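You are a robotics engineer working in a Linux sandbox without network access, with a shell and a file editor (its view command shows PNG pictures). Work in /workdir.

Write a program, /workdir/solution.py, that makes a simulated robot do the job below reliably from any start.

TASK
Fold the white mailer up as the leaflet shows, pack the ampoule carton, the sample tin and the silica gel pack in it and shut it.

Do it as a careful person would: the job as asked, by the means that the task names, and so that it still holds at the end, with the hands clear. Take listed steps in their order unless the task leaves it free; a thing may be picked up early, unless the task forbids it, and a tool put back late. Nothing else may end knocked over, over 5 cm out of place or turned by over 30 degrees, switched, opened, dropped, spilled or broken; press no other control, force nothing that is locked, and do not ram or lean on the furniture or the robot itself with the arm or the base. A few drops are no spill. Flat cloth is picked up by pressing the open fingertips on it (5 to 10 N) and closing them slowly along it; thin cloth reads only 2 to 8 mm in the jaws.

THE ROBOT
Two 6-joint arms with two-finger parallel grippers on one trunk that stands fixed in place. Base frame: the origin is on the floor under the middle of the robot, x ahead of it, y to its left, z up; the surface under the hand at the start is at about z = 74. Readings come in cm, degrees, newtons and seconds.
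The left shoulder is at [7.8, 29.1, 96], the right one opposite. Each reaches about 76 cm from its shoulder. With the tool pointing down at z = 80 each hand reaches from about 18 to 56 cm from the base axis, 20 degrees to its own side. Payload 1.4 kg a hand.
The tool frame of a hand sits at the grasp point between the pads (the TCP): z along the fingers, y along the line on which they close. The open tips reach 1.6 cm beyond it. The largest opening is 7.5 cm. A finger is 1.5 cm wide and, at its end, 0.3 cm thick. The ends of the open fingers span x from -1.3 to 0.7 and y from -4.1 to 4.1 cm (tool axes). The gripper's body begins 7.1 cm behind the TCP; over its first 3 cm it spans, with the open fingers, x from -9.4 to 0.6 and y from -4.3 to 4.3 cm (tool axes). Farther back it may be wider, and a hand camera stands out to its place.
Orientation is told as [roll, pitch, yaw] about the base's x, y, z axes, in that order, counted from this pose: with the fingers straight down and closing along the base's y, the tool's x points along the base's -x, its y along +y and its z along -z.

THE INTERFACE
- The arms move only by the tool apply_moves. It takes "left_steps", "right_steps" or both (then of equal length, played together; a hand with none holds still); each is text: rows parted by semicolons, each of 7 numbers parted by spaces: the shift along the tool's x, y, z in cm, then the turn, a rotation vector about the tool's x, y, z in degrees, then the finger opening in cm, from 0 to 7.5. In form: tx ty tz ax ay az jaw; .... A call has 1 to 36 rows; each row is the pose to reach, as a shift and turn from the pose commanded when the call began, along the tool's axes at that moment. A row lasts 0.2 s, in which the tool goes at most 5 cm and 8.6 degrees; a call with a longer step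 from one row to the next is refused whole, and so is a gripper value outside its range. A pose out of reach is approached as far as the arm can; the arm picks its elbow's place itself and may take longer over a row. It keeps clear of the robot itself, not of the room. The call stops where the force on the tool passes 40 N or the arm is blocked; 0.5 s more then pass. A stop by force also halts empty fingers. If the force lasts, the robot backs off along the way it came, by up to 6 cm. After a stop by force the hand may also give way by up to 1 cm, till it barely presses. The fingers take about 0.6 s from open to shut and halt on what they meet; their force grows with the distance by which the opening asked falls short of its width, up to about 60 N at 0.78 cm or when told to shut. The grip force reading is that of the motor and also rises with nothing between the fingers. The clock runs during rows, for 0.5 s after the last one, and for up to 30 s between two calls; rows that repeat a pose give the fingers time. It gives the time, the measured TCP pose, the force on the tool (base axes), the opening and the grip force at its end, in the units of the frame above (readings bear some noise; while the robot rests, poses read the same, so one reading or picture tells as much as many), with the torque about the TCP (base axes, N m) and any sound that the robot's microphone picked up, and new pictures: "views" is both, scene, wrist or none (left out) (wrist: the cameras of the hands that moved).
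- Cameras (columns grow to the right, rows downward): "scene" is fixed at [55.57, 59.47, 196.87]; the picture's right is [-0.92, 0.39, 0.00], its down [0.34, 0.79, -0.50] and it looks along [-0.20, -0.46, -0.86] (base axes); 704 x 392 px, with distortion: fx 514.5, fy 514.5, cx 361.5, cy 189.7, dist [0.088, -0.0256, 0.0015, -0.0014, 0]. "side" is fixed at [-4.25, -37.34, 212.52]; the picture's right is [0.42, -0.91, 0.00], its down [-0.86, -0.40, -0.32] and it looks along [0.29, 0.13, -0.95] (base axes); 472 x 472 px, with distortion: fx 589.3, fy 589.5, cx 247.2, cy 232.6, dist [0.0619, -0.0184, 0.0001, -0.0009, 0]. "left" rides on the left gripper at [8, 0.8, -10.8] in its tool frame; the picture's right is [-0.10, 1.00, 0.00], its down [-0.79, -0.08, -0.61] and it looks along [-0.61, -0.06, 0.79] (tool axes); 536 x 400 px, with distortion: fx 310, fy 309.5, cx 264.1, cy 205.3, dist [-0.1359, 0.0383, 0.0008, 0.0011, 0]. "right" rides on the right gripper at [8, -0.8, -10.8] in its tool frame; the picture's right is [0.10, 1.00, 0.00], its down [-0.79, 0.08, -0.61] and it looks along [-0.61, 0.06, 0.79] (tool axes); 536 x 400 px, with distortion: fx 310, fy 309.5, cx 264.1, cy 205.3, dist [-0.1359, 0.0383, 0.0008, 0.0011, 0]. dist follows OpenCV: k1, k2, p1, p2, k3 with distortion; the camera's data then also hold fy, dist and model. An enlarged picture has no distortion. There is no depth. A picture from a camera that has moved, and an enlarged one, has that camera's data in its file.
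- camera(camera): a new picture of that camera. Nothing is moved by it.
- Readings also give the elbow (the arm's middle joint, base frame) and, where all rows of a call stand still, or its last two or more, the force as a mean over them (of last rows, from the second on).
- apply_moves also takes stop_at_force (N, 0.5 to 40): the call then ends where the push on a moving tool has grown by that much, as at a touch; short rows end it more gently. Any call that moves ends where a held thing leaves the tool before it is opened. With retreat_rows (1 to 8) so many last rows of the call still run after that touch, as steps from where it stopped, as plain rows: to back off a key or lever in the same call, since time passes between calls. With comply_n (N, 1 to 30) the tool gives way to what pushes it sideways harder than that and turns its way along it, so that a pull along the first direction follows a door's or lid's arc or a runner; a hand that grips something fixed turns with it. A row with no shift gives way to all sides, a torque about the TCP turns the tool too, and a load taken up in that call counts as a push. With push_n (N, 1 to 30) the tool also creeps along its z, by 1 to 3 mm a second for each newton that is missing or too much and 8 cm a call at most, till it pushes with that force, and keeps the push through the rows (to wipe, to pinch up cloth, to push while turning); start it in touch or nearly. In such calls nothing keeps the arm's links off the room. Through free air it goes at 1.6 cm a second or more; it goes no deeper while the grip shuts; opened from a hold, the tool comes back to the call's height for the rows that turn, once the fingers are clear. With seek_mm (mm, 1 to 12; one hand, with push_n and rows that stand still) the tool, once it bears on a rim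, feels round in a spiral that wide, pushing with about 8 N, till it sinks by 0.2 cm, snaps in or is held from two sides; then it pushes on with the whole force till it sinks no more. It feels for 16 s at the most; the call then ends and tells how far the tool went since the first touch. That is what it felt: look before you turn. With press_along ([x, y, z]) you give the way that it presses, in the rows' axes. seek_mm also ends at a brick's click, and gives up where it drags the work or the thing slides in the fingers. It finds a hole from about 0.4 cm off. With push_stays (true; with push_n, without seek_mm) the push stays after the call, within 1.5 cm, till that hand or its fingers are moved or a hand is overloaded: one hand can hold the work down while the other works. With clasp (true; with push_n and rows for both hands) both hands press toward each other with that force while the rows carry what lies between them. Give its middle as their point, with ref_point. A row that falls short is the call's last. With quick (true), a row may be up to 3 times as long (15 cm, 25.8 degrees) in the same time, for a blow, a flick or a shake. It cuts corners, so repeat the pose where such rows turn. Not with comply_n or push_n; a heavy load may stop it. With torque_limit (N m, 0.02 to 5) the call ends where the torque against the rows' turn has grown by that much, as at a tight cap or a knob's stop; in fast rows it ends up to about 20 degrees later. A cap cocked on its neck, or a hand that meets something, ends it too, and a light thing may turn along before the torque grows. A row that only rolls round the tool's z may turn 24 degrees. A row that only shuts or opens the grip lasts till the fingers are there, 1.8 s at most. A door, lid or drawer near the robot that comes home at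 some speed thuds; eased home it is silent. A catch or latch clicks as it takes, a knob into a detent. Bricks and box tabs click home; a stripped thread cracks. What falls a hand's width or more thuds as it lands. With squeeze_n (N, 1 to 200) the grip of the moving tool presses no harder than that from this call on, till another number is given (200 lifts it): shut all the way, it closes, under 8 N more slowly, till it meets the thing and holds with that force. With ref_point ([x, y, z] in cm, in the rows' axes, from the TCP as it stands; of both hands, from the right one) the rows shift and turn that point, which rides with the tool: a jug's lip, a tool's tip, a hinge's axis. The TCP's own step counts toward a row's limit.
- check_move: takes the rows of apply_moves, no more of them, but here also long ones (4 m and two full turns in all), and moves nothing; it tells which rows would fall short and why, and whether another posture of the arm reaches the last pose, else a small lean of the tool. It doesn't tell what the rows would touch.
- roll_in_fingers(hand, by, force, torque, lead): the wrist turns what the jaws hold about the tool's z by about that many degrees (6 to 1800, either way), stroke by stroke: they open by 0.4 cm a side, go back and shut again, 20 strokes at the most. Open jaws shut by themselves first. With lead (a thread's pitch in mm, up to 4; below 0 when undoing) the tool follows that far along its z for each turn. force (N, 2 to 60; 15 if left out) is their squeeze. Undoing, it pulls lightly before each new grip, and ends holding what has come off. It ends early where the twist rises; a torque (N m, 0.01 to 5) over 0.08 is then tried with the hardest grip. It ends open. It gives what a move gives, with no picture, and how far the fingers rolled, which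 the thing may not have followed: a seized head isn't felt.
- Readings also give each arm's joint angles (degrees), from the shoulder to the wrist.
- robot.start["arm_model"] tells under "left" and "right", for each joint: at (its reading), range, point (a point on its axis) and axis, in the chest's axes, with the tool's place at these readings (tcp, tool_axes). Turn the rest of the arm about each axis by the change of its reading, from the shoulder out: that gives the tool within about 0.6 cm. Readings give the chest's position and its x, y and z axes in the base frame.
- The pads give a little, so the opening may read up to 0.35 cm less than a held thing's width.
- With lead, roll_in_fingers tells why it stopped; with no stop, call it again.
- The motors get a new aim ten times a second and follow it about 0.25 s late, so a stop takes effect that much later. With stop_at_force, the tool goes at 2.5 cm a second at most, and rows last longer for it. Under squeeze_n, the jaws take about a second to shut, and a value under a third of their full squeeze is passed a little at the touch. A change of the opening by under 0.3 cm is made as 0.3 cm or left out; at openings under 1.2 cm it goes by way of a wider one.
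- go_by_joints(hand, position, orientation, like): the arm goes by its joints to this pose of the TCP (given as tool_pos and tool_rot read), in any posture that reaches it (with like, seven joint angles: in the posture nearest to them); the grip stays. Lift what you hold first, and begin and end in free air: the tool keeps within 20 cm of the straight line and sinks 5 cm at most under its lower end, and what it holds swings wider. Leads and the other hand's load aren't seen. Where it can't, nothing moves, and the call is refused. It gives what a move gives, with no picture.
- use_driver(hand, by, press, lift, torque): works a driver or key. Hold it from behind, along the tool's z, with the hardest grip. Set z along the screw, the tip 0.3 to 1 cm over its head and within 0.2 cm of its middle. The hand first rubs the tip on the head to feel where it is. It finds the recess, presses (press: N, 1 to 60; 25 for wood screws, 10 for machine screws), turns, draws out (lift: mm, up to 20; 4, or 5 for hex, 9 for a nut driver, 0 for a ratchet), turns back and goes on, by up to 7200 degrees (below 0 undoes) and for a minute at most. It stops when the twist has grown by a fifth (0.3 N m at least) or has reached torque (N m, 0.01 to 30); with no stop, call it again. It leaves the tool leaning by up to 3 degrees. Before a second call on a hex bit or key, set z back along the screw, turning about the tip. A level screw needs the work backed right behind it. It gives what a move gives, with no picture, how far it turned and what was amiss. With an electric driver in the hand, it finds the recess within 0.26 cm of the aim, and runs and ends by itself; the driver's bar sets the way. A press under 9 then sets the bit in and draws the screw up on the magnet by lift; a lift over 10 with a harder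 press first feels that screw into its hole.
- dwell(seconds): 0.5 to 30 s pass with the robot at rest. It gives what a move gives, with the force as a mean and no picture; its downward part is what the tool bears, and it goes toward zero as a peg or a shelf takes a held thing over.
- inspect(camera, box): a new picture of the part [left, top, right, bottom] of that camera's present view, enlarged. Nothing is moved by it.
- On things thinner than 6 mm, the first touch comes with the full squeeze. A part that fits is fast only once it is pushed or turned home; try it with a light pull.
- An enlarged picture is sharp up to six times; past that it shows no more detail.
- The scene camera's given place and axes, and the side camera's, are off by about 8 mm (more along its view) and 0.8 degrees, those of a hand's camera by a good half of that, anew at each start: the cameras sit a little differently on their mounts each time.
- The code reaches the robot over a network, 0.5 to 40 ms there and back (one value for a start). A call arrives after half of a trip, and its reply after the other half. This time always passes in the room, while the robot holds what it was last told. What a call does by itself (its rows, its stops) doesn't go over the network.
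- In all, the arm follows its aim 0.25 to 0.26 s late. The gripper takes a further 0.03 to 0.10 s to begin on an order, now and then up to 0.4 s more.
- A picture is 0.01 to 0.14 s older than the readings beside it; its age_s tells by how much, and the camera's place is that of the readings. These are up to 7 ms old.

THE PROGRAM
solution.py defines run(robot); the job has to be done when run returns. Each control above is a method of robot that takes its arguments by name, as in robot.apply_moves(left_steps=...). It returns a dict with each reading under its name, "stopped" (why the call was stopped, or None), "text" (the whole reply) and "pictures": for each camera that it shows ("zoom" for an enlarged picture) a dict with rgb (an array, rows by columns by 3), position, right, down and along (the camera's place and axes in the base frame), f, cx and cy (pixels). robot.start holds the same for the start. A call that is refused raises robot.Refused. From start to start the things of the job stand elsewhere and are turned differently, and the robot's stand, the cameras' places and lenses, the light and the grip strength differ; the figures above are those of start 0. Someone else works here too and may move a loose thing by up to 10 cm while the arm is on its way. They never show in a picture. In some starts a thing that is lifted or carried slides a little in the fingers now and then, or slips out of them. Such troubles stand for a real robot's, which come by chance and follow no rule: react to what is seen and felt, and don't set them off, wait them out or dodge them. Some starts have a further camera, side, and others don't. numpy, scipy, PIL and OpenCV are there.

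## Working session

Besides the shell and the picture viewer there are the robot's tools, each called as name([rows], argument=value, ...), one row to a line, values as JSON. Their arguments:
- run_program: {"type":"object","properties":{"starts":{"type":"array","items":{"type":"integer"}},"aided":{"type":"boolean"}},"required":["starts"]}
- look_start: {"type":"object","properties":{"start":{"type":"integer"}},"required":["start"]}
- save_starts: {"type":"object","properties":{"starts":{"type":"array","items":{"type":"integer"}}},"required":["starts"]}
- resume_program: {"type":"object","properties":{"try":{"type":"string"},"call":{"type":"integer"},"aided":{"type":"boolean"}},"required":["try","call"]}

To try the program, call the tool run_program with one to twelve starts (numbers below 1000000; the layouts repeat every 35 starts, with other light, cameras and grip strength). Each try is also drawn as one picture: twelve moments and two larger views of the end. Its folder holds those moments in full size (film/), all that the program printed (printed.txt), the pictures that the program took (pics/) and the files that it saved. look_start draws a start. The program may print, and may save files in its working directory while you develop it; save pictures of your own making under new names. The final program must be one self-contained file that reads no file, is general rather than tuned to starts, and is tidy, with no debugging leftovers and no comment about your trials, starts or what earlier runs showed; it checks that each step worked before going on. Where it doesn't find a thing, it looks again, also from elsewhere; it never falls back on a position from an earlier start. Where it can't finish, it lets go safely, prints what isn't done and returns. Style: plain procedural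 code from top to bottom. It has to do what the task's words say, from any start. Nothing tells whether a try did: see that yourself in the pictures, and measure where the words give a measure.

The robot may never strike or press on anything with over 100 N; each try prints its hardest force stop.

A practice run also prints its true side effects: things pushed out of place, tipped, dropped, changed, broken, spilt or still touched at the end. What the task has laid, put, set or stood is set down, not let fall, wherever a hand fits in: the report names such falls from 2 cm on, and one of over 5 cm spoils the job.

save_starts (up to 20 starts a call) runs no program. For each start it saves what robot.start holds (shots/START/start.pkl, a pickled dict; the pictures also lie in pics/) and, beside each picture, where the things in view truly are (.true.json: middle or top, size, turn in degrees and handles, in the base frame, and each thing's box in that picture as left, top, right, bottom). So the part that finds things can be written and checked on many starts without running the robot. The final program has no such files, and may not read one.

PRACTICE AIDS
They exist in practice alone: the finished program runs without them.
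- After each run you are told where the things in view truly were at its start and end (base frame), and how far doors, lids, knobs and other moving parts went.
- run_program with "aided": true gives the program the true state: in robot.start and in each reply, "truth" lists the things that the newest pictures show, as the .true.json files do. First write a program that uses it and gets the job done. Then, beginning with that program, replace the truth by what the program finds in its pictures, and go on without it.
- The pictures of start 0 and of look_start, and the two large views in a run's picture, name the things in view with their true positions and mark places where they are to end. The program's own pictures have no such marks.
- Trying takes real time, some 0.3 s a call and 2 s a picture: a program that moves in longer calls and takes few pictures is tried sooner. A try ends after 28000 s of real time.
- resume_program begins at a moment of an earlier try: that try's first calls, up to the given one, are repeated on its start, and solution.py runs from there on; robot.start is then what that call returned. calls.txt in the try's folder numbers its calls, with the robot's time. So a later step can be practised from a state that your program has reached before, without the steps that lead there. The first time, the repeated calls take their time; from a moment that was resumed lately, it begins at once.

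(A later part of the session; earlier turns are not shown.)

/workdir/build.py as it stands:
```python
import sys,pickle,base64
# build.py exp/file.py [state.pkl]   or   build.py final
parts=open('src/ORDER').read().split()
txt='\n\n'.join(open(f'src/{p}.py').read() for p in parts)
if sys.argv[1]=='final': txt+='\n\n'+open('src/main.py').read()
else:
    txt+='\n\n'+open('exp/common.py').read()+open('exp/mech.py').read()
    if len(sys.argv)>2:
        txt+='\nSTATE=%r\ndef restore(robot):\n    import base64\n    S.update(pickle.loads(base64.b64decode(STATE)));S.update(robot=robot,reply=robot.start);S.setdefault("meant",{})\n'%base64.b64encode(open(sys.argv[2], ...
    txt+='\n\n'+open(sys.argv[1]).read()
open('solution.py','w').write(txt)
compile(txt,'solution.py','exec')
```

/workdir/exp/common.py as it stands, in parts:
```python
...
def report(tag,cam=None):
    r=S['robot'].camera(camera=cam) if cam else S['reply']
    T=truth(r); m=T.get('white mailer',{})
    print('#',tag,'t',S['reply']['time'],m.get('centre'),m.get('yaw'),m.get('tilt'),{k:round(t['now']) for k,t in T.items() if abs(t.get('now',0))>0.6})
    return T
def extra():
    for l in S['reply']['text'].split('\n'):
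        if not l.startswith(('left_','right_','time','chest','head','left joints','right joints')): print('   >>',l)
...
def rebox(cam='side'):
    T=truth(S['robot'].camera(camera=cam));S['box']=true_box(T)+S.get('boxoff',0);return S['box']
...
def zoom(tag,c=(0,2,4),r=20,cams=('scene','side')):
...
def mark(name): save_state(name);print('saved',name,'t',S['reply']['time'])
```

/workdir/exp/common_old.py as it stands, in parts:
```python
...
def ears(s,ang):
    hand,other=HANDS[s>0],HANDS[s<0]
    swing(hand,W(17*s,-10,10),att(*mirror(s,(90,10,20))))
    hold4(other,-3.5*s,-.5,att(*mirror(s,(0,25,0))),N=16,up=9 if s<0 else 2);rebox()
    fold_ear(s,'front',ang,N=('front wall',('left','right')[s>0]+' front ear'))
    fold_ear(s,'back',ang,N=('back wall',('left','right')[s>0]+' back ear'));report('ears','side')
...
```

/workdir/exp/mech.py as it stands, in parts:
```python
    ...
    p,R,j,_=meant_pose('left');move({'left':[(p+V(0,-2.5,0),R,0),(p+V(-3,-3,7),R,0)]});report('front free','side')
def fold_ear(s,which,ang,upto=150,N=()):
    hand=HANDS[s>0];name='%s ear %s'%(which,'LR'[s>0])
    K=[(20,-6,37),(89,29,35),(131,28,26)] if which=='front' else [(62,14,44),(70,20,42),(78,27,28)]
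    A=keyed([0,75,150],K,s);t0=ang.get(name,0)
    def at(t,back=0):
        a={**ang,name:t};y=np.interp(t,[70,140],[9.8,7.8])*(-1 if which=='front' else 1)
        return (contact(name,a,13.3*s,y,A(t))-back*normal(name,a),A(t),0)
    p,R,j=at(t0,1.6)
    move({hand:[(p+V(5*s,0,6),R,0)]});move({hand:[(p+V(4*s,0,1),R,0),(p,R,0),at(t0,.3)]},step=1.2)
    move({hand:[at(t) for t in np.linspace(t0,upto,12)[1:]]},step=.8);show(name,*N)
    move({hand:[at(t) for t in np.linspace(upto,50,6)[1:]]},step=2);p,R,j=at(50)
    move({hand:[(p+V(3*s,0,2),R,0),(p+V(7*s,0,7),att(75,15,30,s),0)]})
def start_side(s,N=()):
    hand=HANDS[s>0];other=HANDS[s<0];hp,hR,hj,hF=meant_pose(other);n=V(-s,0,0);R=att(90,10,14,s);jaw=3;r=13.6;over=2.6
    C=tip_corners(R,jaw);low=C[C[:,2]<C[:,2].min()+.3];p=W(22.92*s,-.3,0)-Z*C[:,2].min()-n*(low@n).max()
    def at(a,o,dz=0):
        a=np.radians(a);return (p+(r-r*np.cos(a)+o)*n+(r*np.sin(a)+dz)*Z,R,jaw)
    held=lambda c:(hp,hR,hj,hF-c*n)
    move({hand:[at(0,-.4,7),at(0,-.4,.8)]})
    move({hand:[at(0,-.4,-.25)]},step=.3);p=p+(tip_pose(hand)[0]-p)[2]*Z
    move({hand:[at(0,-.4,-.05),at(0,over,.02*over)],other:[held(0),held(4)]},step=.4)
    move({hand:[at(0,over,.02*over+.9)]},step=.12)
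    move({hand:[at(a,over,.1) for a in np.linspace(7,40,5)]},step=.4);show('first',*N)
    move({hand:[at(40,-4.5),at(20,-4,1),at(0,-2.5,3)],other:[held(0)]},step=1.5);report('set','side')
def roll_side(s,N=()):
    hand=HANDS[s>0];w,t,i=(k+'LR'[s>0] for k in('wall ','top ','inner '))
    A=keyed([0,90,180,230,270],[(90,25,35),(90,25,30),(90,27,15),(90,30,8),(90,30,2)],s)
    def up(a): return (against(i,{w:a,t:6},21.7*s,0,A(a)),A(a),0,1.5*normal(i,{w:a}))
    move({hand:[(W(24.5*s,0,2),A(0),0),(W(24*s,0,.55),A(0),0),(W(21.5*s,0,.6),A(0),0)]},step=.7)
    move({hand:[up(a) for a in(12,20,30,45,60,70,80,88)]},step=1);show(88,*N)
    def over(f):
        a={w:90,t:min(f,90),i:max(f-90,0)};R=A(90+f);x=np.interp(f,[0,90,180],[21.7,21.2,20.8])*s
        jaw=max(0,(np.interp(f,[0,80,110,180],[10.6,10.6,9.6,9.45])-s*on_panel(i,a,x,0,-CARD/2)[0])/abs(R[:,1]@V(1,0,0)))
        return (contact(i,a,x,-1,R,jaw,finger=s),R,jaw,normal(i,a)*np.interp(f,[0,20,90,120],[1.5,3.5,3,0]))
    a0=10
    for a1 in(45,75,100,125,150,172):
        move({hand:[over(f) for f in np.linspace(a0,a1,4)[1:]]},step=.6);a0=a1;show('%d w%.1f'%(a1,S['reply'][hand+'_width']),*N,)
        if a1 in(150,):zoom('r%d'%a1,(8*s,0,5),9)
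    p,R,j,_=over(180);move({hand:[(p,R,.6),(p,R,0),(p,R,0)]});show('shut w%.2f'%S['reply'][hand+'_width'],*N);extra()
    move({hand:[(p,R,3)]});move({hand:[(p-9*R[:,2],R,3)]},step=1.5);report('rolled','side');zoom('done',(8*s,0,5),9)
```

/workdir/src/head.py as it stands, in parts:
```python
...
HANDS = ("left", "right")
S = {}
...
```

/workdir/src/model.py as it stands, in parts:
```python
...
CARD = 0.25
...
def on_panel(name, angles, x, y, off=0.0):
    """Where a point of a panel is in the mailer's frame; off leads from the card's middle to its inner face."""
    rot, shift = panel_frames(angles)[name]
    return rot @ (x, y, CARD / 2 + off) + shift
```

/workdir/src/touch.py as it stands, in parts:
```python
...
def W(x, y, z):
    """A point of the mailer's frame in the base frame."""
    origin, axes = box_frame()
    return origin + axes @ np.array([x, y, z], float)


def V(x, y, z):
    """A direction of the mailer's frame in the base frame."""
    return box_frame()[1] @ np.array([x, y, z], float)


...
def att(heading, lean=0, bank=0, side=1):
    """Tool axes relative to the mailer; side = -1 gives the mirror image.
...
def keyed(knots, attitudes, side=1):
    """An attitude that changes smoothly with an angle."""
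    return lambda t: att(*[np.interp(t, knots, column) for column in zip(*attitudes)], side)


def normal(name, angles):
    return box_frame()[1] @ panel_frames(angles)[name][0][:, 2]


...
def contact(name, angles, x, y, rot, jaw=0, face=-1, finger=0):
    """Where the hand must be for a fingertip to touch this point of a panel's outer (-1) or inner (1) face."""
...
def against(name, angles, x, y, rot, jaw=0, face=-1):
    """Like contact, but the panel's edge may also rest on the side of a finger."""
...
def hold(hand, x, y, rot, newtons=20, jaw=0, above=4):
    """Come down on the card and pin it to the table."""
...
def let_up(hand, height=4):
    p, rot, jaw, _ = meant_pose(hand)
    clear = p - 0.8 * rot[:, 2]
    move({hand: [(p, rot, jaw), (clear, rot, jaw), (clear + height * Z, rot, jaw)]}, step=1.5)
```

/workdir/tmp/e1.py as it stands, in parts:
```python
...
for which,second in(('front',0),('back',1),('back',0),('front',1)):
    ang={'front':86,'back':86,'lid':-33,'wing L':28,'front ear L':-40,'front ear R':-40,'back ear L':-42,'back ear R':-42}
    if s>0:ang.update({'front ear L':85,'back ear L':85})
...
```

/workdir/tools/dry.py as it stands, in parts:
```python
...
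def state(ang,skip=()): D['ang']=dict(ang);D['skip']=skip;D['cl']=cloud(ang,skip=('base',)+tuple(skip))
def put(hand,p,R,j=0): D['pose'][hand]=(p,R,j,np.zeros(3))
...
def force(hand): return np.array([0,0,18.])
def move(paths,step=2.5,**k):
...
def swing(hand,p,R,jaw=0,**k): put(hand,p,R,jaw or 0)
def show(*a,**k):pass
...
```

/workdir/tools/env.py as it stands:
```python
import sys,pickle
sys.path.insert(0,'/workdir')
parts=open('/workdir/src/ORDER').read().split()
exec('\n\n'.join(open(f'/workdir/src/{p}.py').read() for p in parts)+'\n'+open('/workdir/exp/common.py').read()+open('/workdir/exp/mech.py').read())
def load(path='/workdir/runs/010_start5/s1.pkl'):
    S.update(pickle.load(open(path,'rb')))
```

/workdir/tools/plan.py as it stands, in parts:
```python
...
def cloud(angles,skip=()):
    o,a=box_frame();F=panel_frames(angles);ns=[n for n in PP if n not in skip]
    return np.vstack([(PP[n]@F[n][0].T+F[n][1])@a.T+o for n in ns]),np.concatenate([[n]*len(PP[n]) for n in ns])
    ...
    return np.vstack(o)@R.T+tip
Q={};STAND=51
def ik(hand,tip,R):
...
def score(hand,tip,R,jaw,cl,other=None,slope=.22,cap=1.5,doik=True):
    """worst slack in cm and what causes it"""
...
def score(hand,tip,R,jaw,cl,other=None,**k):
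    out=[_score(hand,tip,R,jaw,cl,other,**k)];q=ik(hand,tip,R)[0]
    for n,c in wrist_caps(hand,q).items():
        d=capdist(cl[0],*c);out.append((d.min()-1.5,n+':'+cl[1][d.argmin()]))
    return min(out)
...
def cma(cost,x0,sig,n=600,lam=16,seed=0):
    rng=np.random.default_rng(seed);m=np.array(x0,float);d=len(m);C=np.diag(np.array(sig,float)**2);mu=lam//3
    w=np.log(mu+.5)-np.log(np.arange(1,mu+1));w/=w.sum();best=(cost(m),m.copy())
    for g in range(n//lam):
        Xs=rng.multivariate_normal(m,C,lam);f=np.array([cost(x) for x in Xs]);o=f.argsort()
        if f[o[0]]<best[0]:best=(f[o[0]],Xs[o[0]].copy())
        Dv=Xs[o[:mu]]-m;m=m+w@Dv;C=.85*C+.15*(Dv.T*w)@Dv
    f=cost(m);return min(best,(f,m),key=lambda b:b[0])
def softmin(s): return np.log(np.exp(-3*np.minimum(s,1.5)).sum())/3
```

View /workdir/tmp/m.png

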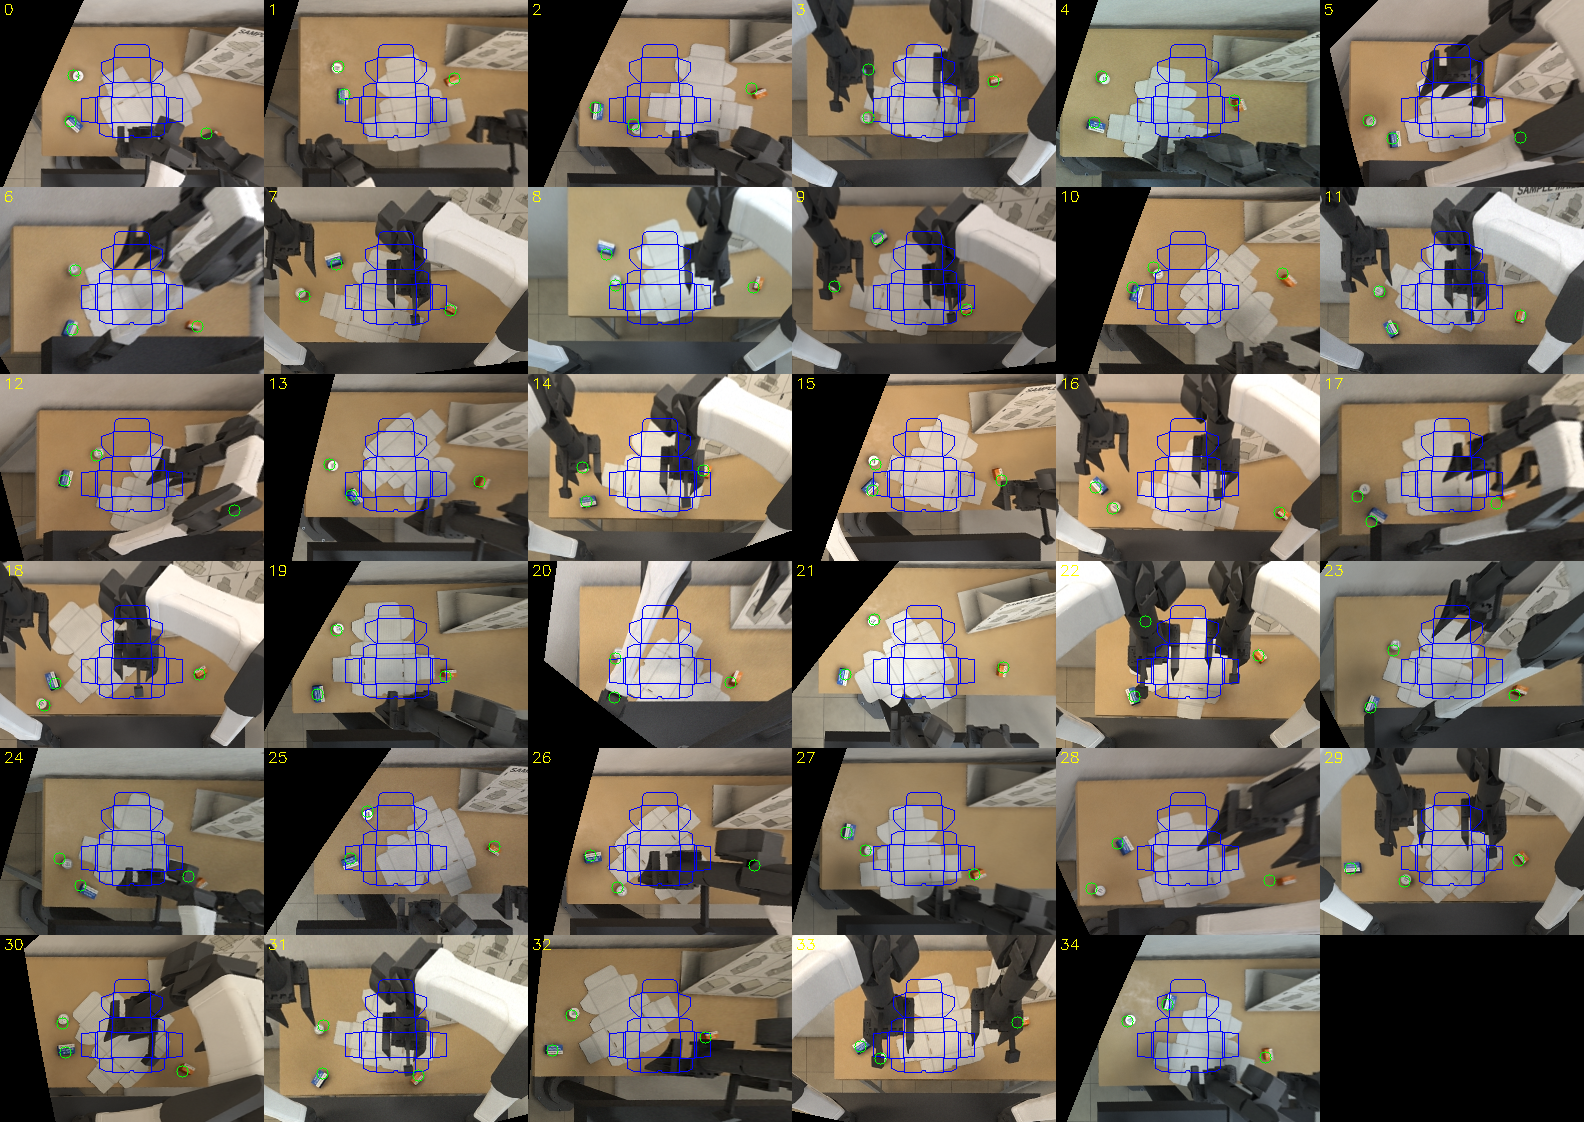

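```bash
cd /workdir && python3 - <<'E'
s=open('exp/mech.py').read()
a=s.index('def fold_ear');b=s.index('def start_side')
s=s[:a]+'''EARS={'back ear R':[(78,10,56),(68,10,46),(69,12,44),(72,30,32)],'back ear L':[(95,15,52),(80,24,44),(67,27,39),(72,34,30)],
 'front ear R':[(28,6,24),(40,10,30),(108,25,29),(166,29,25)],'front ear L':[(24,12,23),(45,20,28),(95,30,36),(172,33,20)]}
def fold_ear(s,which,ang,upto=160,N=()):
    hand=HANDS[s>0];name='%s ear %s'%(which,'LR'[s>0])
    A=keyed([-45,25,95,160],EARS[name],s);t0=ang.get(name,0)
    def at(t,back=0):
        a={**ang,name:t};y=np.interp(t,[-45,20,60,140],[8.6,9.2,9.2,8.0])*(-1 if which=='front' else 1)
        return ((against if t<100 else contact)(name,a,13.4*s,y,A(t))-back*normal(name,a),A(t),0)
    p,R,j=at(t0,1.3)
    swing(hand,p-9*R[:,2]+2*Z,R,0);move({hand:[(p-4*R[:,2],R,0),(p,R,0),at(t0,.3)]},step=1.2)
    move({hand:[at(t) for t in np.linspace(t0,upto-15,13)[1:]]},step=.8);show(name,*N)
    move({hand:[at(upto)]*2},step=.4);show(name,*N)
    move({hand:[at(t) for t in np.linspace(upto,72,6)[1:]]},step=1.2);p,R,j=at(72)
    move({hand:[(p-3*R[:,2]+V(s,0,0),R,0),(p-9*R[:,2]+V(2*s,0,1),R,0)]});show('out',*N)
'''+s[b:]
open('exp/mech.py','w').write(s)
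E
sed -i 's/^Q={};STAND=51/Q={};STAND=52/' tools/plan.py
cat > tmp/d1.py <<'E'
exec(open('/workdir/tools/dry.py').read())
S['box']=np.array([40.3,-1,-99.])
ang={'front':85,'back':87,'lid':-33,'wing L':28,'front ear L':-35,'front ear R':-35,'back ear L':-40,'back ear R':-43}
for s in(-1,1):
    k='LR'[s>0]
    put(HANDS[s<0],*((W(5.5,2,.3),att(180,25,-4)) if s<0 else (W(-4.5,-.5,.3),att(0,25,0))));put(HANDS[s>0],W(17*s,-10,10),att(90,10,20,s))
    for w in('back','front'):
        print(k,w);state(ang,(w+' ear '+k,));fold_ear(s,w,ang);ang[w+' ear '+k]=86
E
python3 tmp/d1.py
```

```text
L back
fold_ear 753 l /3 1:0.1(body:wing L) 2:0.0(body:wing L)
fold_ear 754 l /12 0:0.1(body:wing L) 8:0.3(cam:front ear L) 11:0.2(cam:front)
fold_ear 755 l /2 0:-0.5(cam:front) 1:-0.5(cam:front)
fold_ear 756 l /5 0:-0.1(cam:front) 3:0.2(cam:front ear L)
L front
fold_ear 753 l /3 0:-2.9(shelf) 1:-1.7(shelf)
fold_ear 754 l /12 9:-0.3(body:wing L) 10:-1.2(body:wing L) 11:-0.2(j5:wing L)
fold_ear 755 l /2 0:-0.3(j5:wing L) 1:-0.2(j5:wing L)
fold_ear 756 l /5 0:-0.3(j5:wing L) 1:-1.2(body:wing L) 2:-0.7(body:wing L)
R back
fold_ear 753 r /3 0:-0.3(g1:wing R) 1:-1.9(body:wing R) 2:-1.9(body:wing R)
fold_ear 754 r /12 0:-1.3(body:wing R) 9:0.2(cam:front ear R) 10:-0.2(cam:front ear R) 11:0.2(cam:front)
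fold_ear 755 r /2 0:-0.4(cam:front) 1:-0.4(cam:front)
fold_ear 756 r /5 0:-0.0(cam:front) 1:-0.2(cam:front ear R) 2:0.1(cam:front ear R)
R front
fold_ear 753 r /3 0:-3.9(shelf) 1:-3.1(shelf) 2:-1.1(shelf)
fold_ear 754 r /12 0:-0.9(shelf) 1:-0.2(shelf) 9:-0.5(f-1:back ear R) 10:-0.4(body:wing R) 11:-0.0(body:lid)
fold_ear 755 r /2 0:-0.2(body:back ear R) 1:-0.2(body:back ear R)
fold_ear 756 r /5 0:-0.0(body:lid) 1:-0.2(body:wing R) 2:-0.5(f-1:back ear R)
fold_ear 757 r /2 1:-1.0(shelf)
```

```bash
cd /workdir && cat > tmp/e1.py <<'E'
exec(open('/workdir/tools/plan.py').read())
import sys
s=int(sys.argv[1]);k='LR'[s>0];hand=HANDS[s>0]
S['box']=np.array([40.5,-1,-96.])
other=(W(5.5,2,.3),att(180,25,-4),0) if s<0 else (W(-4.5,-.5,.3),att(0,25,0),0)
KN=[-45,25,95,128,160];E=[-45,-10,25,60,95,112,128,144,160]
for which,second in(('back',0),('front',1)):
    ang={'front':86,'back':85,'lid':-33,'wing L':28,'front ear L':-40,'front ear R':-40,'back ear L':-42,'back ear R':-42}
    if s>0:ang.update({'front ear L':85,'back ear L':85})
    name=which+' ear '+k
    if second:ang['back ear '+k]=85
    CL=[cloud({**ang,name:e},skip=('base',name) if e<100 else ('base',)) for e in E];sg=-1 if which=='front' else 1
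    def ev(v):
        K=v[:15].reshape(5,3);A=keyed(KN,K,s);o=[]
        for e,cl in zip(E,CL):
            y=np.interp(e,[-45,25,95,140],np.clip([v[15],v[16],v[17],v[18]],7.7,[9.8,9.8,9.5,8.4]));R=A(e);a={**ang,name:e}
            p=(against if e<100 else contact)(name,a,13.4*s,y*sg,R)
            if e==-45:
                q=p-1.3*normal(name,a);o.append(score(hand,q,R,0,cl,other))
                if which=='back':o.append(score(hand,q-3*R[:,2],R,0,cl,other))
                o.append((3-1.5*np.linalg.norm(p-contact(name,a,13.4*s,y*sg,R)),'hook'))
            else:o.append(score(hand,p,R,0,cl,other))
        return o
    cost=lambda v:softmin(np.array([e[0] for e in ev(v)]))+.002*np.abs(np.diff(v[:15].reshape(5,3),axis=0)).sum()
    K=np.array(EARS[name],float);K=np.insert(K,3,(K[2]+K[3])/2,0)
    f,v=cma(cost,np.r_[K.ravel(),8.6,9.2,9,8],[10,6,6]*5+[.5]*4,1500,lam=20)
    print(name,'%.2f'%f,v[:15].reshape(5,3).round().astype(int).tolist(),v[15:].round(1),' '.join('%.1f(%s)'%e for e in ev(v)),flush=True)
E
export OMP_NUM_THREADS=1 OPENBLAS_NUM_THREADS=1; time (python3 tmp/e1.py 1 > tmp/o1.txt & python3 tmp/e1.py -1 > tmp/o2.txt; wait); cat tmp/o1.txt tmp/o2.txt | sed 's/ ear /E/g;s/front/F/g;s/back/B/g'
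```

```text
BER 2.87 [[79, 10, 49], [63, 19, 49], [58, 18, 51], [59, 19, 49], [55, 22, 35]] [11.4  9.3  9.3  6.8] -2.7(body:wing R) -2.2(g1:wing R) -1.4(hook) 1.6(body:wing R) -0.5(cam:FER) 0.4(cam:FER) 0.2(cam:FER) 0.6(cam:FER) 0.5(stalk:FER) 0.2(cam:F) -0.3(cam:F)
FER 0.39 [[39, 11, 0], [41, 11, 2], [136, 27, 14], [149, 41, 27], [179, 35, 17]] [10.3  9.  10.5  9.8] 1.2(shelf) 1.4(hook) 3.0(body:F) 2.8(f-1:F) 1.6(g1:F) 1.6(body:wing R) 1.1(f1:FER) 1.0(f1:FER) 0.6(f1:FER) 0.2(other)
BEL 0.30 [[95, 4, 52], [83, 18, 47], [74, 23, 33], [60, 23, 32], [52, 20, 35]] [7.3 8.4 9.8 8.8] 1.0(body:wing L) 1.0(body:wing L) 0.7(hook) 1.2(body:inner L) 1.6(body:inner L) 1.5(body:wing L) 1.3(body:wing L) 0.9(cam:FEL) 1.0(body:wing L) 0.5(body:wing L) 0.1(f-1:BEL)
FEL 0.50 [[20, -1, 18], [52, 18, 25], [96, 37, 37], [150, 40, 23], [180, 35, 17]] [10.   9.   9.9  9.2] 2.0(shelf) 1.7(hook) 2.5(shelf) 2.2(g-1:F) 2.4(f-1:F) 1.9(f-1:F) 0.7(g-1:FEL) 0.8(f-1:FEL) 0.5(f-1:FEL) 0.2(body:BEL)
real	4m57.189s
user	9m32.143s
sys	0m0.253s
```

```bash
cd /workdir && cat > tmp/e2.py <<'E'
src=open('/workdir/tmp/e1.py').read()
src=src.replace("(('back',0),('front',1))","(('back',0),)").replace("K=np.array(EARS[name],float);K=np.insert(K,3,(K[2]+K[3])/2,0)","K=np.array(eval(sys.argv[2]),float)").replace("8.6,9.2,9,8]","8,8.4,9.2,8.2]").replace('1500','1200')
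exec(src)
E
export OMP_NUM_THREADS=1 OPENBLAS_NUM_THREADS=1; time (python3 tmp/e2.py 1 "[[20,-30,15],[35,-15,30],[60,15,40],[60,21,36],[52,20,35]]" > tmp/o1.txt & python3 tmp/e2.py 1 "[[50,-18,48],[55,0,48],[65,18,38],[60,23,32],[52,20,35]]" > tmp/o2.txt; wait); cat tmp/o1.txt tmp/o2.txt | sed 's/ ear /E/g;s/front/F/g;s/back/B/g'
```

```text
BER 1.15 [[-5, -49, -4], [30, -4, 27], [35, -2, 31], [47, 3, 34], [48, 12, 44]] [10.8  5.9  9.8 10.8] -0.7(stand) 0.1(stand) 0.1(hook) 0.1(body:wing R) 1.0(body:wing R) 1.8(other) 1.4(other) 0.9(f1:BER) 0.6(body:wing R) 0.1(other) -0.0(cam:F)
BER 2.24 [[123, 53, 42], [52, 23, 29], [56, 23, 21], [62, 27, 31], [67, 28, 42]] [9.8 9.7 8.9 7.8] -1.8(stand) -0.7(g1:wing R) -1.3(hook) -0.1(cam:FER) 0.1(cam:FER) 1.5(cam:FER) 2.1(cam:FER) 0.9(f1:BER) 0.6(body:F) 0.2(cam:F) -0.5(cam:F)
real	2m21.330s
user	4m36.736s
sys	0m0.218s
```

```bash
cd /workdir && python3 - <<'E'
s=open('exp/mech.py').read()
a=s.index('EARS=');b=s.index('def start_side')
s=s[:a]+'''EARS={'back ear R':[(0,-45,-2),(30,-4,29),(38,0,33),(48,6,35),(48,14,42)],'back ear L':[(95,4,52),(83,18,47),(74,23,33),(60,23,32),(52,20,35)],
 'front ear R':[(39,11,0),(45,11,5),(130,27,16),(149,39,26),(179,35,17)],'front ear L':[(22,2,12),(52,18,25),(96,36,36),(150,39,23),(180,35,17)]}
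EARY={'back ear R':[9.6,8.4,9.3,8.3],'back ear L':[7.8,8.4,9.3,8.3],'front ear R':[9.6,9,9.3,8.3],'front ear L':[9.6,9,9.3,8.3]}
def fold_ear(s,which,ang,upto=160,N=()):
    hand=HANDS[s>0];name='%s ear %s'%(which,'LR'[s>0])
    A=keyed([-45,25,95,128,160],EARS[name],s);t0=ang.get(name,0)
    def at(t,back=0):
        a={**ang,name:t};y=np.interp(t,[-45,25,95,140],EARY[name])*(-1 if which=='front' else 1)
        return ((against if t<100 else contact)(name,a,13.4*s,y,A(t))-back*normal(name,a),A(t),0)
    p,R,j=at(t0,1.3);way=V(2*s,0,4.5) if which=='front' else -5*R[:,2]
    swing(hand,p+1.7*way+Z,R,0);move({hand:[(p+way,R,0),(p,R,0),at(t0,.3)]},step=1.2)
    move({hand:[at(t) for t in np.linspace(t0,upto-15,13)[1:]]},step=.8);show(name,*N)
    move({hand:[at(upto)]*2},step=.4);show(name,*N)
    move({hand:[at(t) for t in np.linspace(upto,72,6)[1:]]},step=1.2);p,R,j=at(72)
    move({hand:[(p+V(2*s,0,1),R,0),(p+V(7*s,0,7),R,0)]});show('out',*N)
'''+s[b:]
open('exp/mech.py','w').write(s)
E
python3 tmp/d1.py; cat > exp/h6.py <<'E'
@guarded
def run():
    rebox()
    ang={'front':85,'back':87,'lid':-33,'wing L':28,'front ear L':-29,'front ear R':-29,'back ear L':-32,'back ear R':-43}
    swing('left',W(-20,-5,10),att(90,10,-30))
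    fold_ear(-1,'back',ang,N=('back wall','left back ear'))
    fold_ear(-1,'front',ang,N=('front wall','left front ear'));report('ears','side')
    let_up('right',9);swing('right',W(20,0,10),att(60,0,20))
    hold('left',-4.5,-.5,att(0,25,0),16,above=9);rebox();mark('s5')
    fold_ear(1,'back',ang,N=('back wall','right back ear'))
    fold_ear(1,'front',ang,N=('front wall','right front ear'));report('ears','side');rebox();mark('s6');zoom('a',(0,0,3),18)
E
python3 build.py exp/h6.py runs/059_start5/s4.pkl
```

```text
L back
fold_ear 754 l /3 0:-1.1(ik) 1:-0.1(ik) 2:-0.4(ik)
fold_ear 755 l /12 0:-2.0(ik) 1:-3.1(ik) 11:0.2(body:wing L)
fold_ear 756 l /2 0:-0.2(body:wing L) 1:-0.2(body:wing L)
fold_ear 757 l /5 0:-0.0(body:wing L)
L front
fold_ear 755 l /12 9:-0.3(body:wing L) 10:-0.4(body:wing L) 11:-0.3(j5:wing L)
fold_ear 756 l /2 0:-0.3(j5:wing L) 1:-0.1(j5:wing L)
fold_ear 757 l /5 0:-0.4(j5:wing L) 2:-0.4(body:wing L)
R back
fold_ear 754 r /3 1:-0.3(cam:tuck) 2:-0.1(cam:wing R)
fold_ear 755 r /12 0:0.0(cam:wing R) 1:-0.1(body:wing R) 2:-0.7(body:wing R) 3:0.1(body:wing R) 11:0.3(other)
fold_ear 756 r /2 0:-0.2(cam:front) 1:-0.2(cam:front)
fold_ear 757 r /5 0:0.1(other)
R front
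fold_ear 756 r /2 0:0.1(body:back ear R) 1:0.1(body:back ear R)
```

resume_program(try="runs/059_start5", call=122, aided=true)

```text
start 5: the program ran to its end; ended at 291 s after 40 calls; force stops 0; side effects: sp box is still touched; picture: runs/061_start5/film.png
truly, at the start (base frame, cm): white mailer middle [35.9, -1.4, 74.1], turned -77.0 degrees; ampoule carton middle [27.2, 26.9, 74.8], turned 8.0 degrees; white mailer inside top [36.3, -1.3, 74.3], turned -77.0 degrees; sample tin middle [35.2, 38.1, 74.8], turned -43.0 degrees; silica gel pack middle [27.6, -31.3, 74.8], turned 17.0 degrees; white mailer left inner wall middle [31.5, 17.9, 74.1], turned to 0.0 degrees (shut 90.0, open 0.0); white mailer left wall top middle [32.3, 14.4, 74.1], turned to 0.0 degrees (shut 90.0, open 0.0); white mailer front wall middle [27.0, -3.4, 74.1], turned to 0.0 degrees (shut 90.0, open 0.0); white mailer left back ear middle [42.1, 12.0, 74.1], turned to 0.0 degrees (shut 90.0, open 0.0); white mailer right front ear middle [29.7, -14.7, 74.1], turned to -0.0 degrees (shut 90.0, open 0.0); white mailer left outer wall middle [33.1, 10.9, 74.1], turned to -0.0 degrees (shut 90.0, open 0.0); white mailer left front ear middle [24.5, 8.0, 74.1], turned to -0.0 degrees (shut 90.0, open 0.0); white mailer right outer wall middle [38.7, -13.6, 74.1], turned to -0.0 degrees (shut 90.0, open 0.0); white mailer left lid wing middle [51.3, 13.0, 74.1], turned to 0.0 degrees (shut 90.0, open 0.0); white mailer right wall top middle [39.5, -17.1, 74.1], turned to 0.0 degrees (shut 90.0, open 0.0); white mailer back wall middle [44.8, 0.7, 74.1], turned to -0.0 degrees (shut 90.0, open 0.0)
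truly, at the end (base frame, cm): white mailer middle [40.1, -0.8, 74.1], turned -99.0 degrees; ampoule carton middle [27.2, 26.9, 74.8], turned 8.0 degrees; white mailer inside top [40.5, -0.9, 74.3], turned -99.0 degrees; sample tin middle [35.2, 38.1, 74.8], turned -43.0 degrees; silica gel pack middle [27.6, -31.3, 74.8], turned 17.0 degrees; white mailer left front ear middle [37.3, 9.1, 77.8], turned to 80.5 degrees (shut 90.0, open 0.0); white mailer left back ear middle [45.7, 8.1, 77.8], turned to 75.7 degrees (shut 90.0, open 0.0); white mailer left outer wall middle [42.0, 11.6, 74.1], turned to 0.0 degrees (shut 90.0, open 0.0); white mailer front wall middle [33.4, 0.2, 77.3], turned to 74.7 degrees (shut 90.0, open 0.0); white mailer back wall middle [46.7, -1.8, 77.3], turned to 75.9 degrees (shut 90.0, open 0.0); white mailer left wall top middle [42.5, 15.2, 74.2], turned to 0.0 degrees (shut 90.0, open 0.0); white mailer right front ear middle [34.5, -9.5, 77.8], turned to 79.5 degrees (shut 90.0, open 0.0); white mailer right inner wall middle [37.1, -20.3, 74.2], turned to -0.0 degrees (shut 90.0, open 0.0); white mailer right wall top middle [37.7, -16.8, 74.2], turned to 0.0 degrees (shut 90.0, open 0.0); white mailer right outer wall middle [38.2, -13.3, 74.2], turned to 0.0 degrees (shut 90.0, open 0.0); white mailer right back ear middle [42.8, -10.9, 77.8], turned to 77.9 degrees (shut 90.0, open 0.0)
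truly, parts that move: white mailer left inner wall turns from 90 (shut) to 0 (open) degrees: 0 at the start, 0 to 0 on the way, -0 at the end; white mailer left wall top turns from 90 (shut) to 0 (open) degrees: 0 at the start, 0 to 0 on the way, 0 at the end; white mailer front wall turns from 90 (shut) to 0 (open) degrees: 0 at the start, 0 to 83.4 on the way, 74.7 at the end; white mailer left back ear turns from 90 (shut) to 0 (open) degrees: 0 at the start, -32.2 to 146.3 on the way, 75.7 at the end; white mailer right front ear turns from 90 (shut) to 0 (open) degrees: -0 at the start, -28.7 to 151 on the way, 79.5 at the end; white mailer left outer wall turns from 90 (shut) to 0 (open) degrees: -0 at the start, -0 to -0 on the way, 0 at the end; white mailer left front ear turns from 90 (shut) to 0 (open) degrees: -0 at the start, -28.7 to 153.5 on the way, 80.5 at the end; white mailer right outer wall turns from 90 (shut) to 0 (open) degrees: -0 at the start, -0 to -0 on the way, 0 at the end
   back ear L l [-5.7  2.9  2.6] [-1 -2  0] r [5.  1.6 0.3] [ 0 -1 17] 83 135 | 40.1 -0.8 -99.0 
   back ear L l [-5.2  3.7  2.5] [-1 -2  2] r [5.  1.6 0.3] [ 1  0 19] 82 146 | 40.1 -0.8 -99.0 
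   out l [-18.2   2.3  10.3] [ 0  0 -1] r [5.  1.6 0.3] [ 2 -1 19] 82 76 | 40.1 -0.8 -99.0 
   front ear L l [-5.7 -3.   2.7] [-1 -2  0] r [5.  1.6 0.3] [ 1  0 18] 80 141 | 40.1 -0.8 -99.0 
   front ear L l [-5.  -3.9  2.7] [-1 -1  1] r [5.  1.6 0.3] [ 1  0 19] 79 154 | 40.1 -0.8 -99.0 
   out l [-17.8  -2.1  10.7] [ 1  0 -2] r [5.  1.6 0.3] [ 1 -1 18] 79 81 | 40.1 -0.8 -99.0 
# ears t 239.8 [40.1, -0.8, 74.1] -99.0 0 {'back wall': 82, 'right back ear': -42, 'front wall': 79, 'right front ear': -29, 'left front ear': 81}
saved s5 t 254.0
   back ear R l [-4.7 -0.6  0.3] [ 0 -1 14] r [5.8 2.9 2.5] [1 1 1] 82 138 | 40.1 -0.8 -99.0 
   back ear R l [-4.7 -0.6  0.3] [ 0  0 15] r [5.2 3.7 2.4] [1 0 1] 76 149 | 40.1 -0.8 -99.0 
   out l [-4.7 -0.6  0.3] [-1 -1 15] r [18.3  2.2 10.2] [ 0  1 -2] 76 78 | 40.1 -0.8 -99.0 
   front ear R l [-4.7 -0.6  0.3] [-1 -1 14] r [ 5.8 -2.9  2.7] [ 1 -2  0] 81 138 | 40.1 -0.8 -99.0 
   front ear R l [-4.7 -0.6  0.3] [ 0  0 14] r [ 5.  -3.9  2.8] [ 0 -1  1] 75 151 | 40.1 -0.8 -99.0 
   out l [-4.7 -0.6  0.3] [-1 -1 15] r [18.1 -2.4 10.7] [ 0 -1 -1] 75 80 | 40.1 -0.8 -99.0 
# ears t 290.4 [40.1, -0.8, 74.1] -99.0 0 {'left front ear': 80, 'left back ear': 76, 'front wall': 75, 'back wall': 76, 'right front ear': 80, 'right back ear': 78}
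saved s6 t 290.4
```

```bash
cd /workdir; tail -7 runs/061_start5/calls.txt; python3 - <<'E'
s=open('exp/mech.py').read()
a=s.index('def roll_side')
s=s[:a]+'''def roll_side(s,N=()):
    hand=HANDS[s>0];w,t,i=(k+'LR'[s>0] for k in('wall ','top ','inner '))
    A=keyed([0,90,140,175,190,230,270],[(90,25,35),(90,25,30),(90,25,18),(90,25,0),(90,27,6),(90,30,8),(90,30,2)],s)
    def up(a): return (against(i,{w:a,t:6},21.7*s,0,A(a)),A(a),0,1.5*normal(i,{w:a}))
    move({hand:[(W(24.5*s,0,2),A(0),0),(W(24*s,0,.55),A(0),0),(W(21.5*s,0,.6),A(0),0)]},step=.7)
    move({hand:[up(a) for a in(12,20,30,45,60,70,80,88)]},step=1);show(88,*N)
    def over(f,outer=None,R=None):
        a={w:90,t:min(f,90),i:max(f-90,0)};R=A(90+f) if R is None else R;x=np.interp(f,[0,90,180],[21.7,21.2,20.8])*s
        if outer is None:outer=np.interp(f,[0,85,95,120,180],[8.7,8.7,10.2,9.8,9.45])
        jaw=max(0,(outer-s*on_panel(i,a,x,0,-CARD/2)[0])/abs(R[:,1]@V(1,0,0)))
        return (contact(i,a,x,-.5,R,jaw,finger=s),R,jaw,normal(i,a)*np.interp(f,[0,20,90,120],[1.5,3.5,3,0]))
    say=lambda tag:show('%s w%.1f'%(tag,S['reply'][hand+'_width']),*N)
    move({hand:[over(f) for f in(10,25,40,55,70,80)]},step=.6);say(80)
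    p,R,j,F=over(90,8.6,A(175))
    move({hand:[(p,R,j,F)]},step=.3);say('land')
    for n in(10,18):
        move({hand:[(p,R,j,F-n*Z)]*2},step=.3);say('ridge%d'%n)
    zoom('ridge',(8*s,0,5),9)
    move({hand:[(p+.4*Z,R,j,F),over(85,10.3,A(175))]},step=.4);say('open')
    a0=88
    for a1 in(110,130,150,172):
        move({hand:[over(f) for f in np.linspace(a0,a1,4)[1:]]},step=.6);a0=a1;say(a1)
        if np.linalg.norm(force(hand))>25:break
    zoom('r',(8*s,0,5),9)
    p,R,j,_=over(180);move({hand:[(p,R,.6),(p,R,0),(p,R,0)]});say('shut');extra()
    move({hand:[(p,R,3)]});move({hand:[(p-9*R[:,2],R,3)]},step=1.5);report('rolled','side');zoom('done',(8*s,0,5),9)
'''
open('exp/mech.py','w').write(s)
E
cat > exp/h6.py <<'E'
@guarded
def run():
    N=('right outer wall','right wall top','right inner wall','right front ear','right back ear','front wall','back wall')
    swing('right',W(23,-2,9),att(90,10,14),3)
    start_side(1,N);rebox();mark('s7');roll_side(1,N);mark('s8')
E
python3 build.py exp/h6.py runs/061_start5/s6.pkl
```

```text
156 290.4 s apply_moves
157 290.4 s camera
158 290.5 s camera
159 290.5 s camera
160 290.6 s inspect
161 290.6 s camera
162 290.7 s inspect
```

resume_program(try="runs/061_start5", call=158, aided=true)

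```text
start 5: the program ran to its end; ended at 326 s after 24 calls; force stops 1, the hardest at 48 N; side effects: sp box is still touched; sp box right roll is still touched; sp box right inner is still touched; picture: runs/062_start5/film.png
truly, at the start (base frame, cm): white mailer middle [35.9, -1.4, 74.1], turned -77.0 degrees; ampoule carton middle [27.2, 26.9, 74.8], turned 8.0 degrees; white mailer inside top [36.3, -1.3, 74.3], turned -77.0 degrees; sample tin middle [35.2, 38.1, 74.8], turned -43.0 degrees; silica gel pack middle [27.6, -31.3, 74.8], turned 17.0 degrees; white mailer left inner wall middle [31.5, 17.9, 74.1], turned to 0.0 degrees (shut 90.0, open 0.0); white mailer left wall top middle [32.3, 14.4, 74.1], turned to 0.0 degrees (shut 90.0, open 0.0); white mailer front wall middle [27.0, -3.4, 74.1], turned to 0.0 degrees (shut 90.0, open 0.0); white mailer left back ear middle [42.1, 12.0, 74.1], turned to 0.0 degrees (shut 90.0, open 0.0); white mailer right front ear middle [29.7, -14.7, 74.1], turned to -0.0 degrees (shut 90.0, open 0.0); white mailer left outer wall middle [33.1, 10.9, 74.1], turned to -0.0 degrees (shut 90.0, open 0.0); white mailer left front ear middle [24.5, 8.0, 74.1], turned to -0.0 degrees (shut 90.0, open 0.0); white mailer right outer wall middle [38.7, -13.6, 74.1], turned to -0.0 degrees (shut 90.0, open 0.0); white mailer left lid wing middle [51.3, 13.0, 74.1], turned to 0.0 degrees (shut 90.0, open 0.0); white mailer right wall top middle [39.5, -17.1, 74.1], turned to 0.0 degrees (shut 90.0, open 0.0); white mailer back wall middle [44.8, 0.7, 74.1], turned to -0.0 degrees (shut 90.0, open 0.0)
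truly, at the end (base frame, cm): white mailer middle [40.2, -0.7, 74.1], turned -98.0 degrees; ampoule carton middle [27.2, 26.9, 74.8], turned 8.0 degrees; white mailer inside top [40.6, -0.8, 74.3], turned -98.0 degrees; sample tin middle [35.2, 38.1, 74.8], turned -43.0 degrees; silica gel pack middle [27.6, -31.3, 74.8], turned 17.0 degrees; white mailer right inner wall middle [39.3, -6.8, 81.2], turned to 21.5 degrees (shut 90.0, open 0.0); white mailer right wall top middle [38.8, -10.2, 80.8], turned to 69.2 degrees (shut 90.0, open 0.0); white mailer left front ear middle [37.4, 9.2, 77.8], turned to 80.5 degrees (shut 90.0, open 0.0); white mailer right front ear middle [34.8, -9.1, 77.8], turned to 89.2 degrees (shut 90.0, open 0.0); white mailer right outer wall middle [38.8, -10.2, 77.4], turned to 84.8 degrees (shut 90.0, open 0.0); white mailer left back ear middle [45.7, 8.2, 77.8], turned to 75.7 degrees (shut 90.0, open 0.0); white mailer left outer wall middle [42.0, 11.7, 74.2], turned to 0.0 degrees (shut 90.0, open 0.0); white mailer front wall middle [33.6, 0.2, 77.3], turned to 75.8 degrees (shut 90.0, open 0.0); white mailer back wall middle [46.8, -1.7, 77.3], turned to 76.4 degrees (shut 90.0, open 0.0); white mailer left wall top middle [42.5, 15.3, 74.2], turned to 0.0 degrees (shut 90.0, open 0.0); white mailer right lid wing middle [50.2, -12.9, 84.4], turned to 0.1 degrees (shut 90.0, open 0.0)
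truly, parts that move: white mailer left inner wall turns from 90 (shut) to 0 (open) degrees: 0 at the start, 0 to 0 on the way, -0 at the end; white mailer left wall top turns from 90 (shut) to 0 (open) degrees: 0 at the start, 0 to 0 on the way, 0 at the end; white mailer front wall turns from 90 (shut) to 0 (open) degrees: 0 at the start, 0 to 83.4 on the way, 75.8 at the end; white mailer left back ear turns from 90 (shut) to 0 (open) degrees: 0 at the start, -32.2 to 146.3 on the way, 75.7 at the end; white mailer right front ear turns from 90 (shut) to 0 (open) degrees: -0 at the start, -28.7 to 151 on the way, 89.2 at the end; white mailer left outer wall turns from 90 (shut) to 0 (open) degrees: -0 at the start, -0 to -0 on the way, 0 at the end; white mailer left front ear turns from 90 (shut) to 0 (open) degrees: -0 at the start, -28.7 to 153.5 on the way, 80.5 at the end; white mailer right outer wall turns from 90 (shut) to 0 (open) degrees: -0 at the start, -0 to 88.6 on the way, 84.8 at the end
   first l [-4.5 -0.7  0.3] [-3  0 16] r [15.9 -0.1  9.2] [ 1  0 -2] 0 10 -2 80 78 75 76 | 40.1 -0.8 -99.0 
# set t 307.0 [40.1, -0.8, 74.1] -99.0 0 {'left front ear': 80, 'right inner wall': -2, 'left back ear': 76, 'front wall': 75, 'back wall': 76, 'right wall top': 10, 'right front ear': 80}
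saved s7 t 307.0
   88 l [-4.8 -0.6  0.3] [ 0 -1 15] r [ 9.5  0.  12.7] [ 2 -1 -1] 74 27 8 84 84 75 76 | 40.2 -0.7 -98.0 
   80 w4.6 l [-4.8 -0.6  0.3] [ 0  0 15] r [ 5.9 -0.5  8.1] [ 2 -1  2] 89 64 18 95 94 75 76 | 40.2 -0.7 -98.0 
   land w4.6 l [-4.8 -0.6  0.3] [ 0  0 14] r [ 6.  -0.4  7.4] [ 1 -3 10] 88 66 25 94 93 75 76 | 40.2 -0.7 -98.0 
   ridge10 w4.6 l [-4.8 -0.5  0.3] [ 0  0 14] r [ 6.1 -0.5  7.2] [-1 -2 18] 88 67 26 94 93 75 76 | 40.2 -0.7 -98.0 
   ridge18 w4.6 l [-4.8 -0.5  0.3] [ 0  0 14] r [ 6.2 -0.6  7. ] [-1 -2 24] 87 67 26 93 92 75 76 | 40.2 -0.7 -98.0 
   open w6.3 l [-4.8 -0.6  0.3] [-1 -1 16] r [ 6.7 -0.4  7.5] [-2  3  1] 84 68 26 88 88 76 76 | 40.2 -0.7 -98.0 
!! stopped in row 5 (right hand): the force on the tool passed its limit at 48 N (the readings are from after the stop); the commanded pose is now the measured one []
[('run', 680), ('run', 809), ('roll_side', 793), ('move', 280), ('send', 247)] stopped
   end l [-4.6 -0.5  0.5] [0 0 4] r [ 7.  -0.5  7.4] [ 0 -4 18] | 40.2 -0.7 -98.0 
# end t 326.0 [40.2, -0.7, 74.1] -98.0 0 {'right inner wall': 22, 'right wall top': 69, 'left front ear': 80, 'right front ear': 89, 'right outer wall': 85, 'left back ear': 76, 'right back ear': 88, 'front wall': 76, 'back wall': 76}
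```

```bash
cd /workdir
python3 - <<'E'
s=open('exp/mech.py').read()
a=s.index('def roll_side')
s=s[:a]+'''def nudge(s):
    hand=HANDS[s>0];R=att(176,20,-15,s)
    at=lambda t,f=0:(against('front',{'front':t},5*s,-10.5,R),R,0,f*normal('front',{'front':t}))
    p=at(62)[0];swing(hand,p+7*Z,R,0)
    move({hand:[(p,R,0),at(72)]});move({hand:[at(85,2),at(97,5),at(97,5)]},step=.4);show('front','front wall','back wall')
    move({hand:[at(85,1),at(72)]},step=.5);move({hand:[(p+7*Z,R,0)]});show('front','front wall','back wall')
    R=att(0,-45,5) if s>0 else att(85,4,-52)
    at=lambda t,f=0:(contact('back',{'back':t},8*s,9.3,R),R,0,f*normal('back',{'back':t}))
    p=at(55)[0];swing(hand,W(22*s,0,10),att(60,0,20,s),0);swing(hand,p+V(12*s,0,5),R,0)
    move({hand:[(p+V(6*s,0,0),R,0),(p,R,0),at(72)]},step=1.2);move({hand:[at(85,3),at(97,7),at(97,7)]},step=.4);show('back','front wall','back wall','lid')
    move({hand:[at(85,1),at(70)]},step=.5);move({hand:[(p+V(6*s,0,0),R,0),(p+V(12*s,0,5),R,0)]});show('back','front wall','back wall','lid')
def roll_side(s,N=()):
    hand=HANDS[s>0];w,t,i=(k+'LR'[s>0] for k in('wall ','top ','inner '))
    A=keyed([0,90,180,230,270],[(90,25,35),(90,25,30),(90,27,15),(90,30,8),(90,30,2)],s)
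    def up(a): return (against(i,{w:a,t:6},21.7*s,0,A(a)),A(a),0,1.5*normal(i,{w:a}))
    move({hand:[(W(24.5*s,0,2),A(0),0),(W(24*s,0,.55),A(0),0),(W(21.5*s,0,.6),A(0),0)]},step=.7)
    move({hand:[up(a) for a in(12,20,30,45,60,70,80,88)]},step=1);show(88,*N)
    def over(f):
        a={w:90,t:min(f,90),i:max(f-90,0)};R=A(90+f);x=np.interp(f,[0,90,180],[21.7,21.2,20.8])*s
        jaw=max(0,(np.interp(f,[0,80,110,180],[10.8,10.8,9.7,9.45])-s*on_panel(i,a,x,0,-CARD/2)[0])/abs(R[:,1]@V(1,0,0)))
        return (contact(i,a,x,-.5,R,jaw,finger=s),R,jaw,normal(i,a)*np.interp(f,[0,20,90,120],[1.5,3.5,3,0]))
    say=lambda tag:show('%s w%.1f'%(tag,S['reply'][hand+'_width']),*N)
    a0=10
    for a1 in(45,75,100,125,150,172):
        move({hand:[over(f) for f in np.linspace(a0,a1,4)[1:]]},step=.6);a0=a1;say(a1)
        if np.linalg.norm(force(hand))>25:break
    zoom('r',(8*s,0,5),9)
    p,R,j,_=over(180);move({hand:[(p,R,.6),(p,R,0),(p,R,0)]});say('shut');extra()
    move({hand:[(p,R,3)]});move({hand:[(p-9*R[:,2],R,3)]},step=1.5);report('rolled','side');zoom('done',(8*s,0,5),9)
'''
open('exp/mech.py','w').write(s)
E
cat > exp/h6.py <<'E'
@guarded
def run():
    N=('right outer wall','right wall top','right inner wall','right front ear','right back ear','front wall','back wall')
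    nudge(1)
    swing('right',W(23,-2,9),att(90,10,14),3)
    start_side(1,N);rebox();mark('s7');roll_side(1,N);mark('s8')
E
python3 build.py exp/h6.py runs/061_start5/s6.pkl
```

```text
(no output)
```

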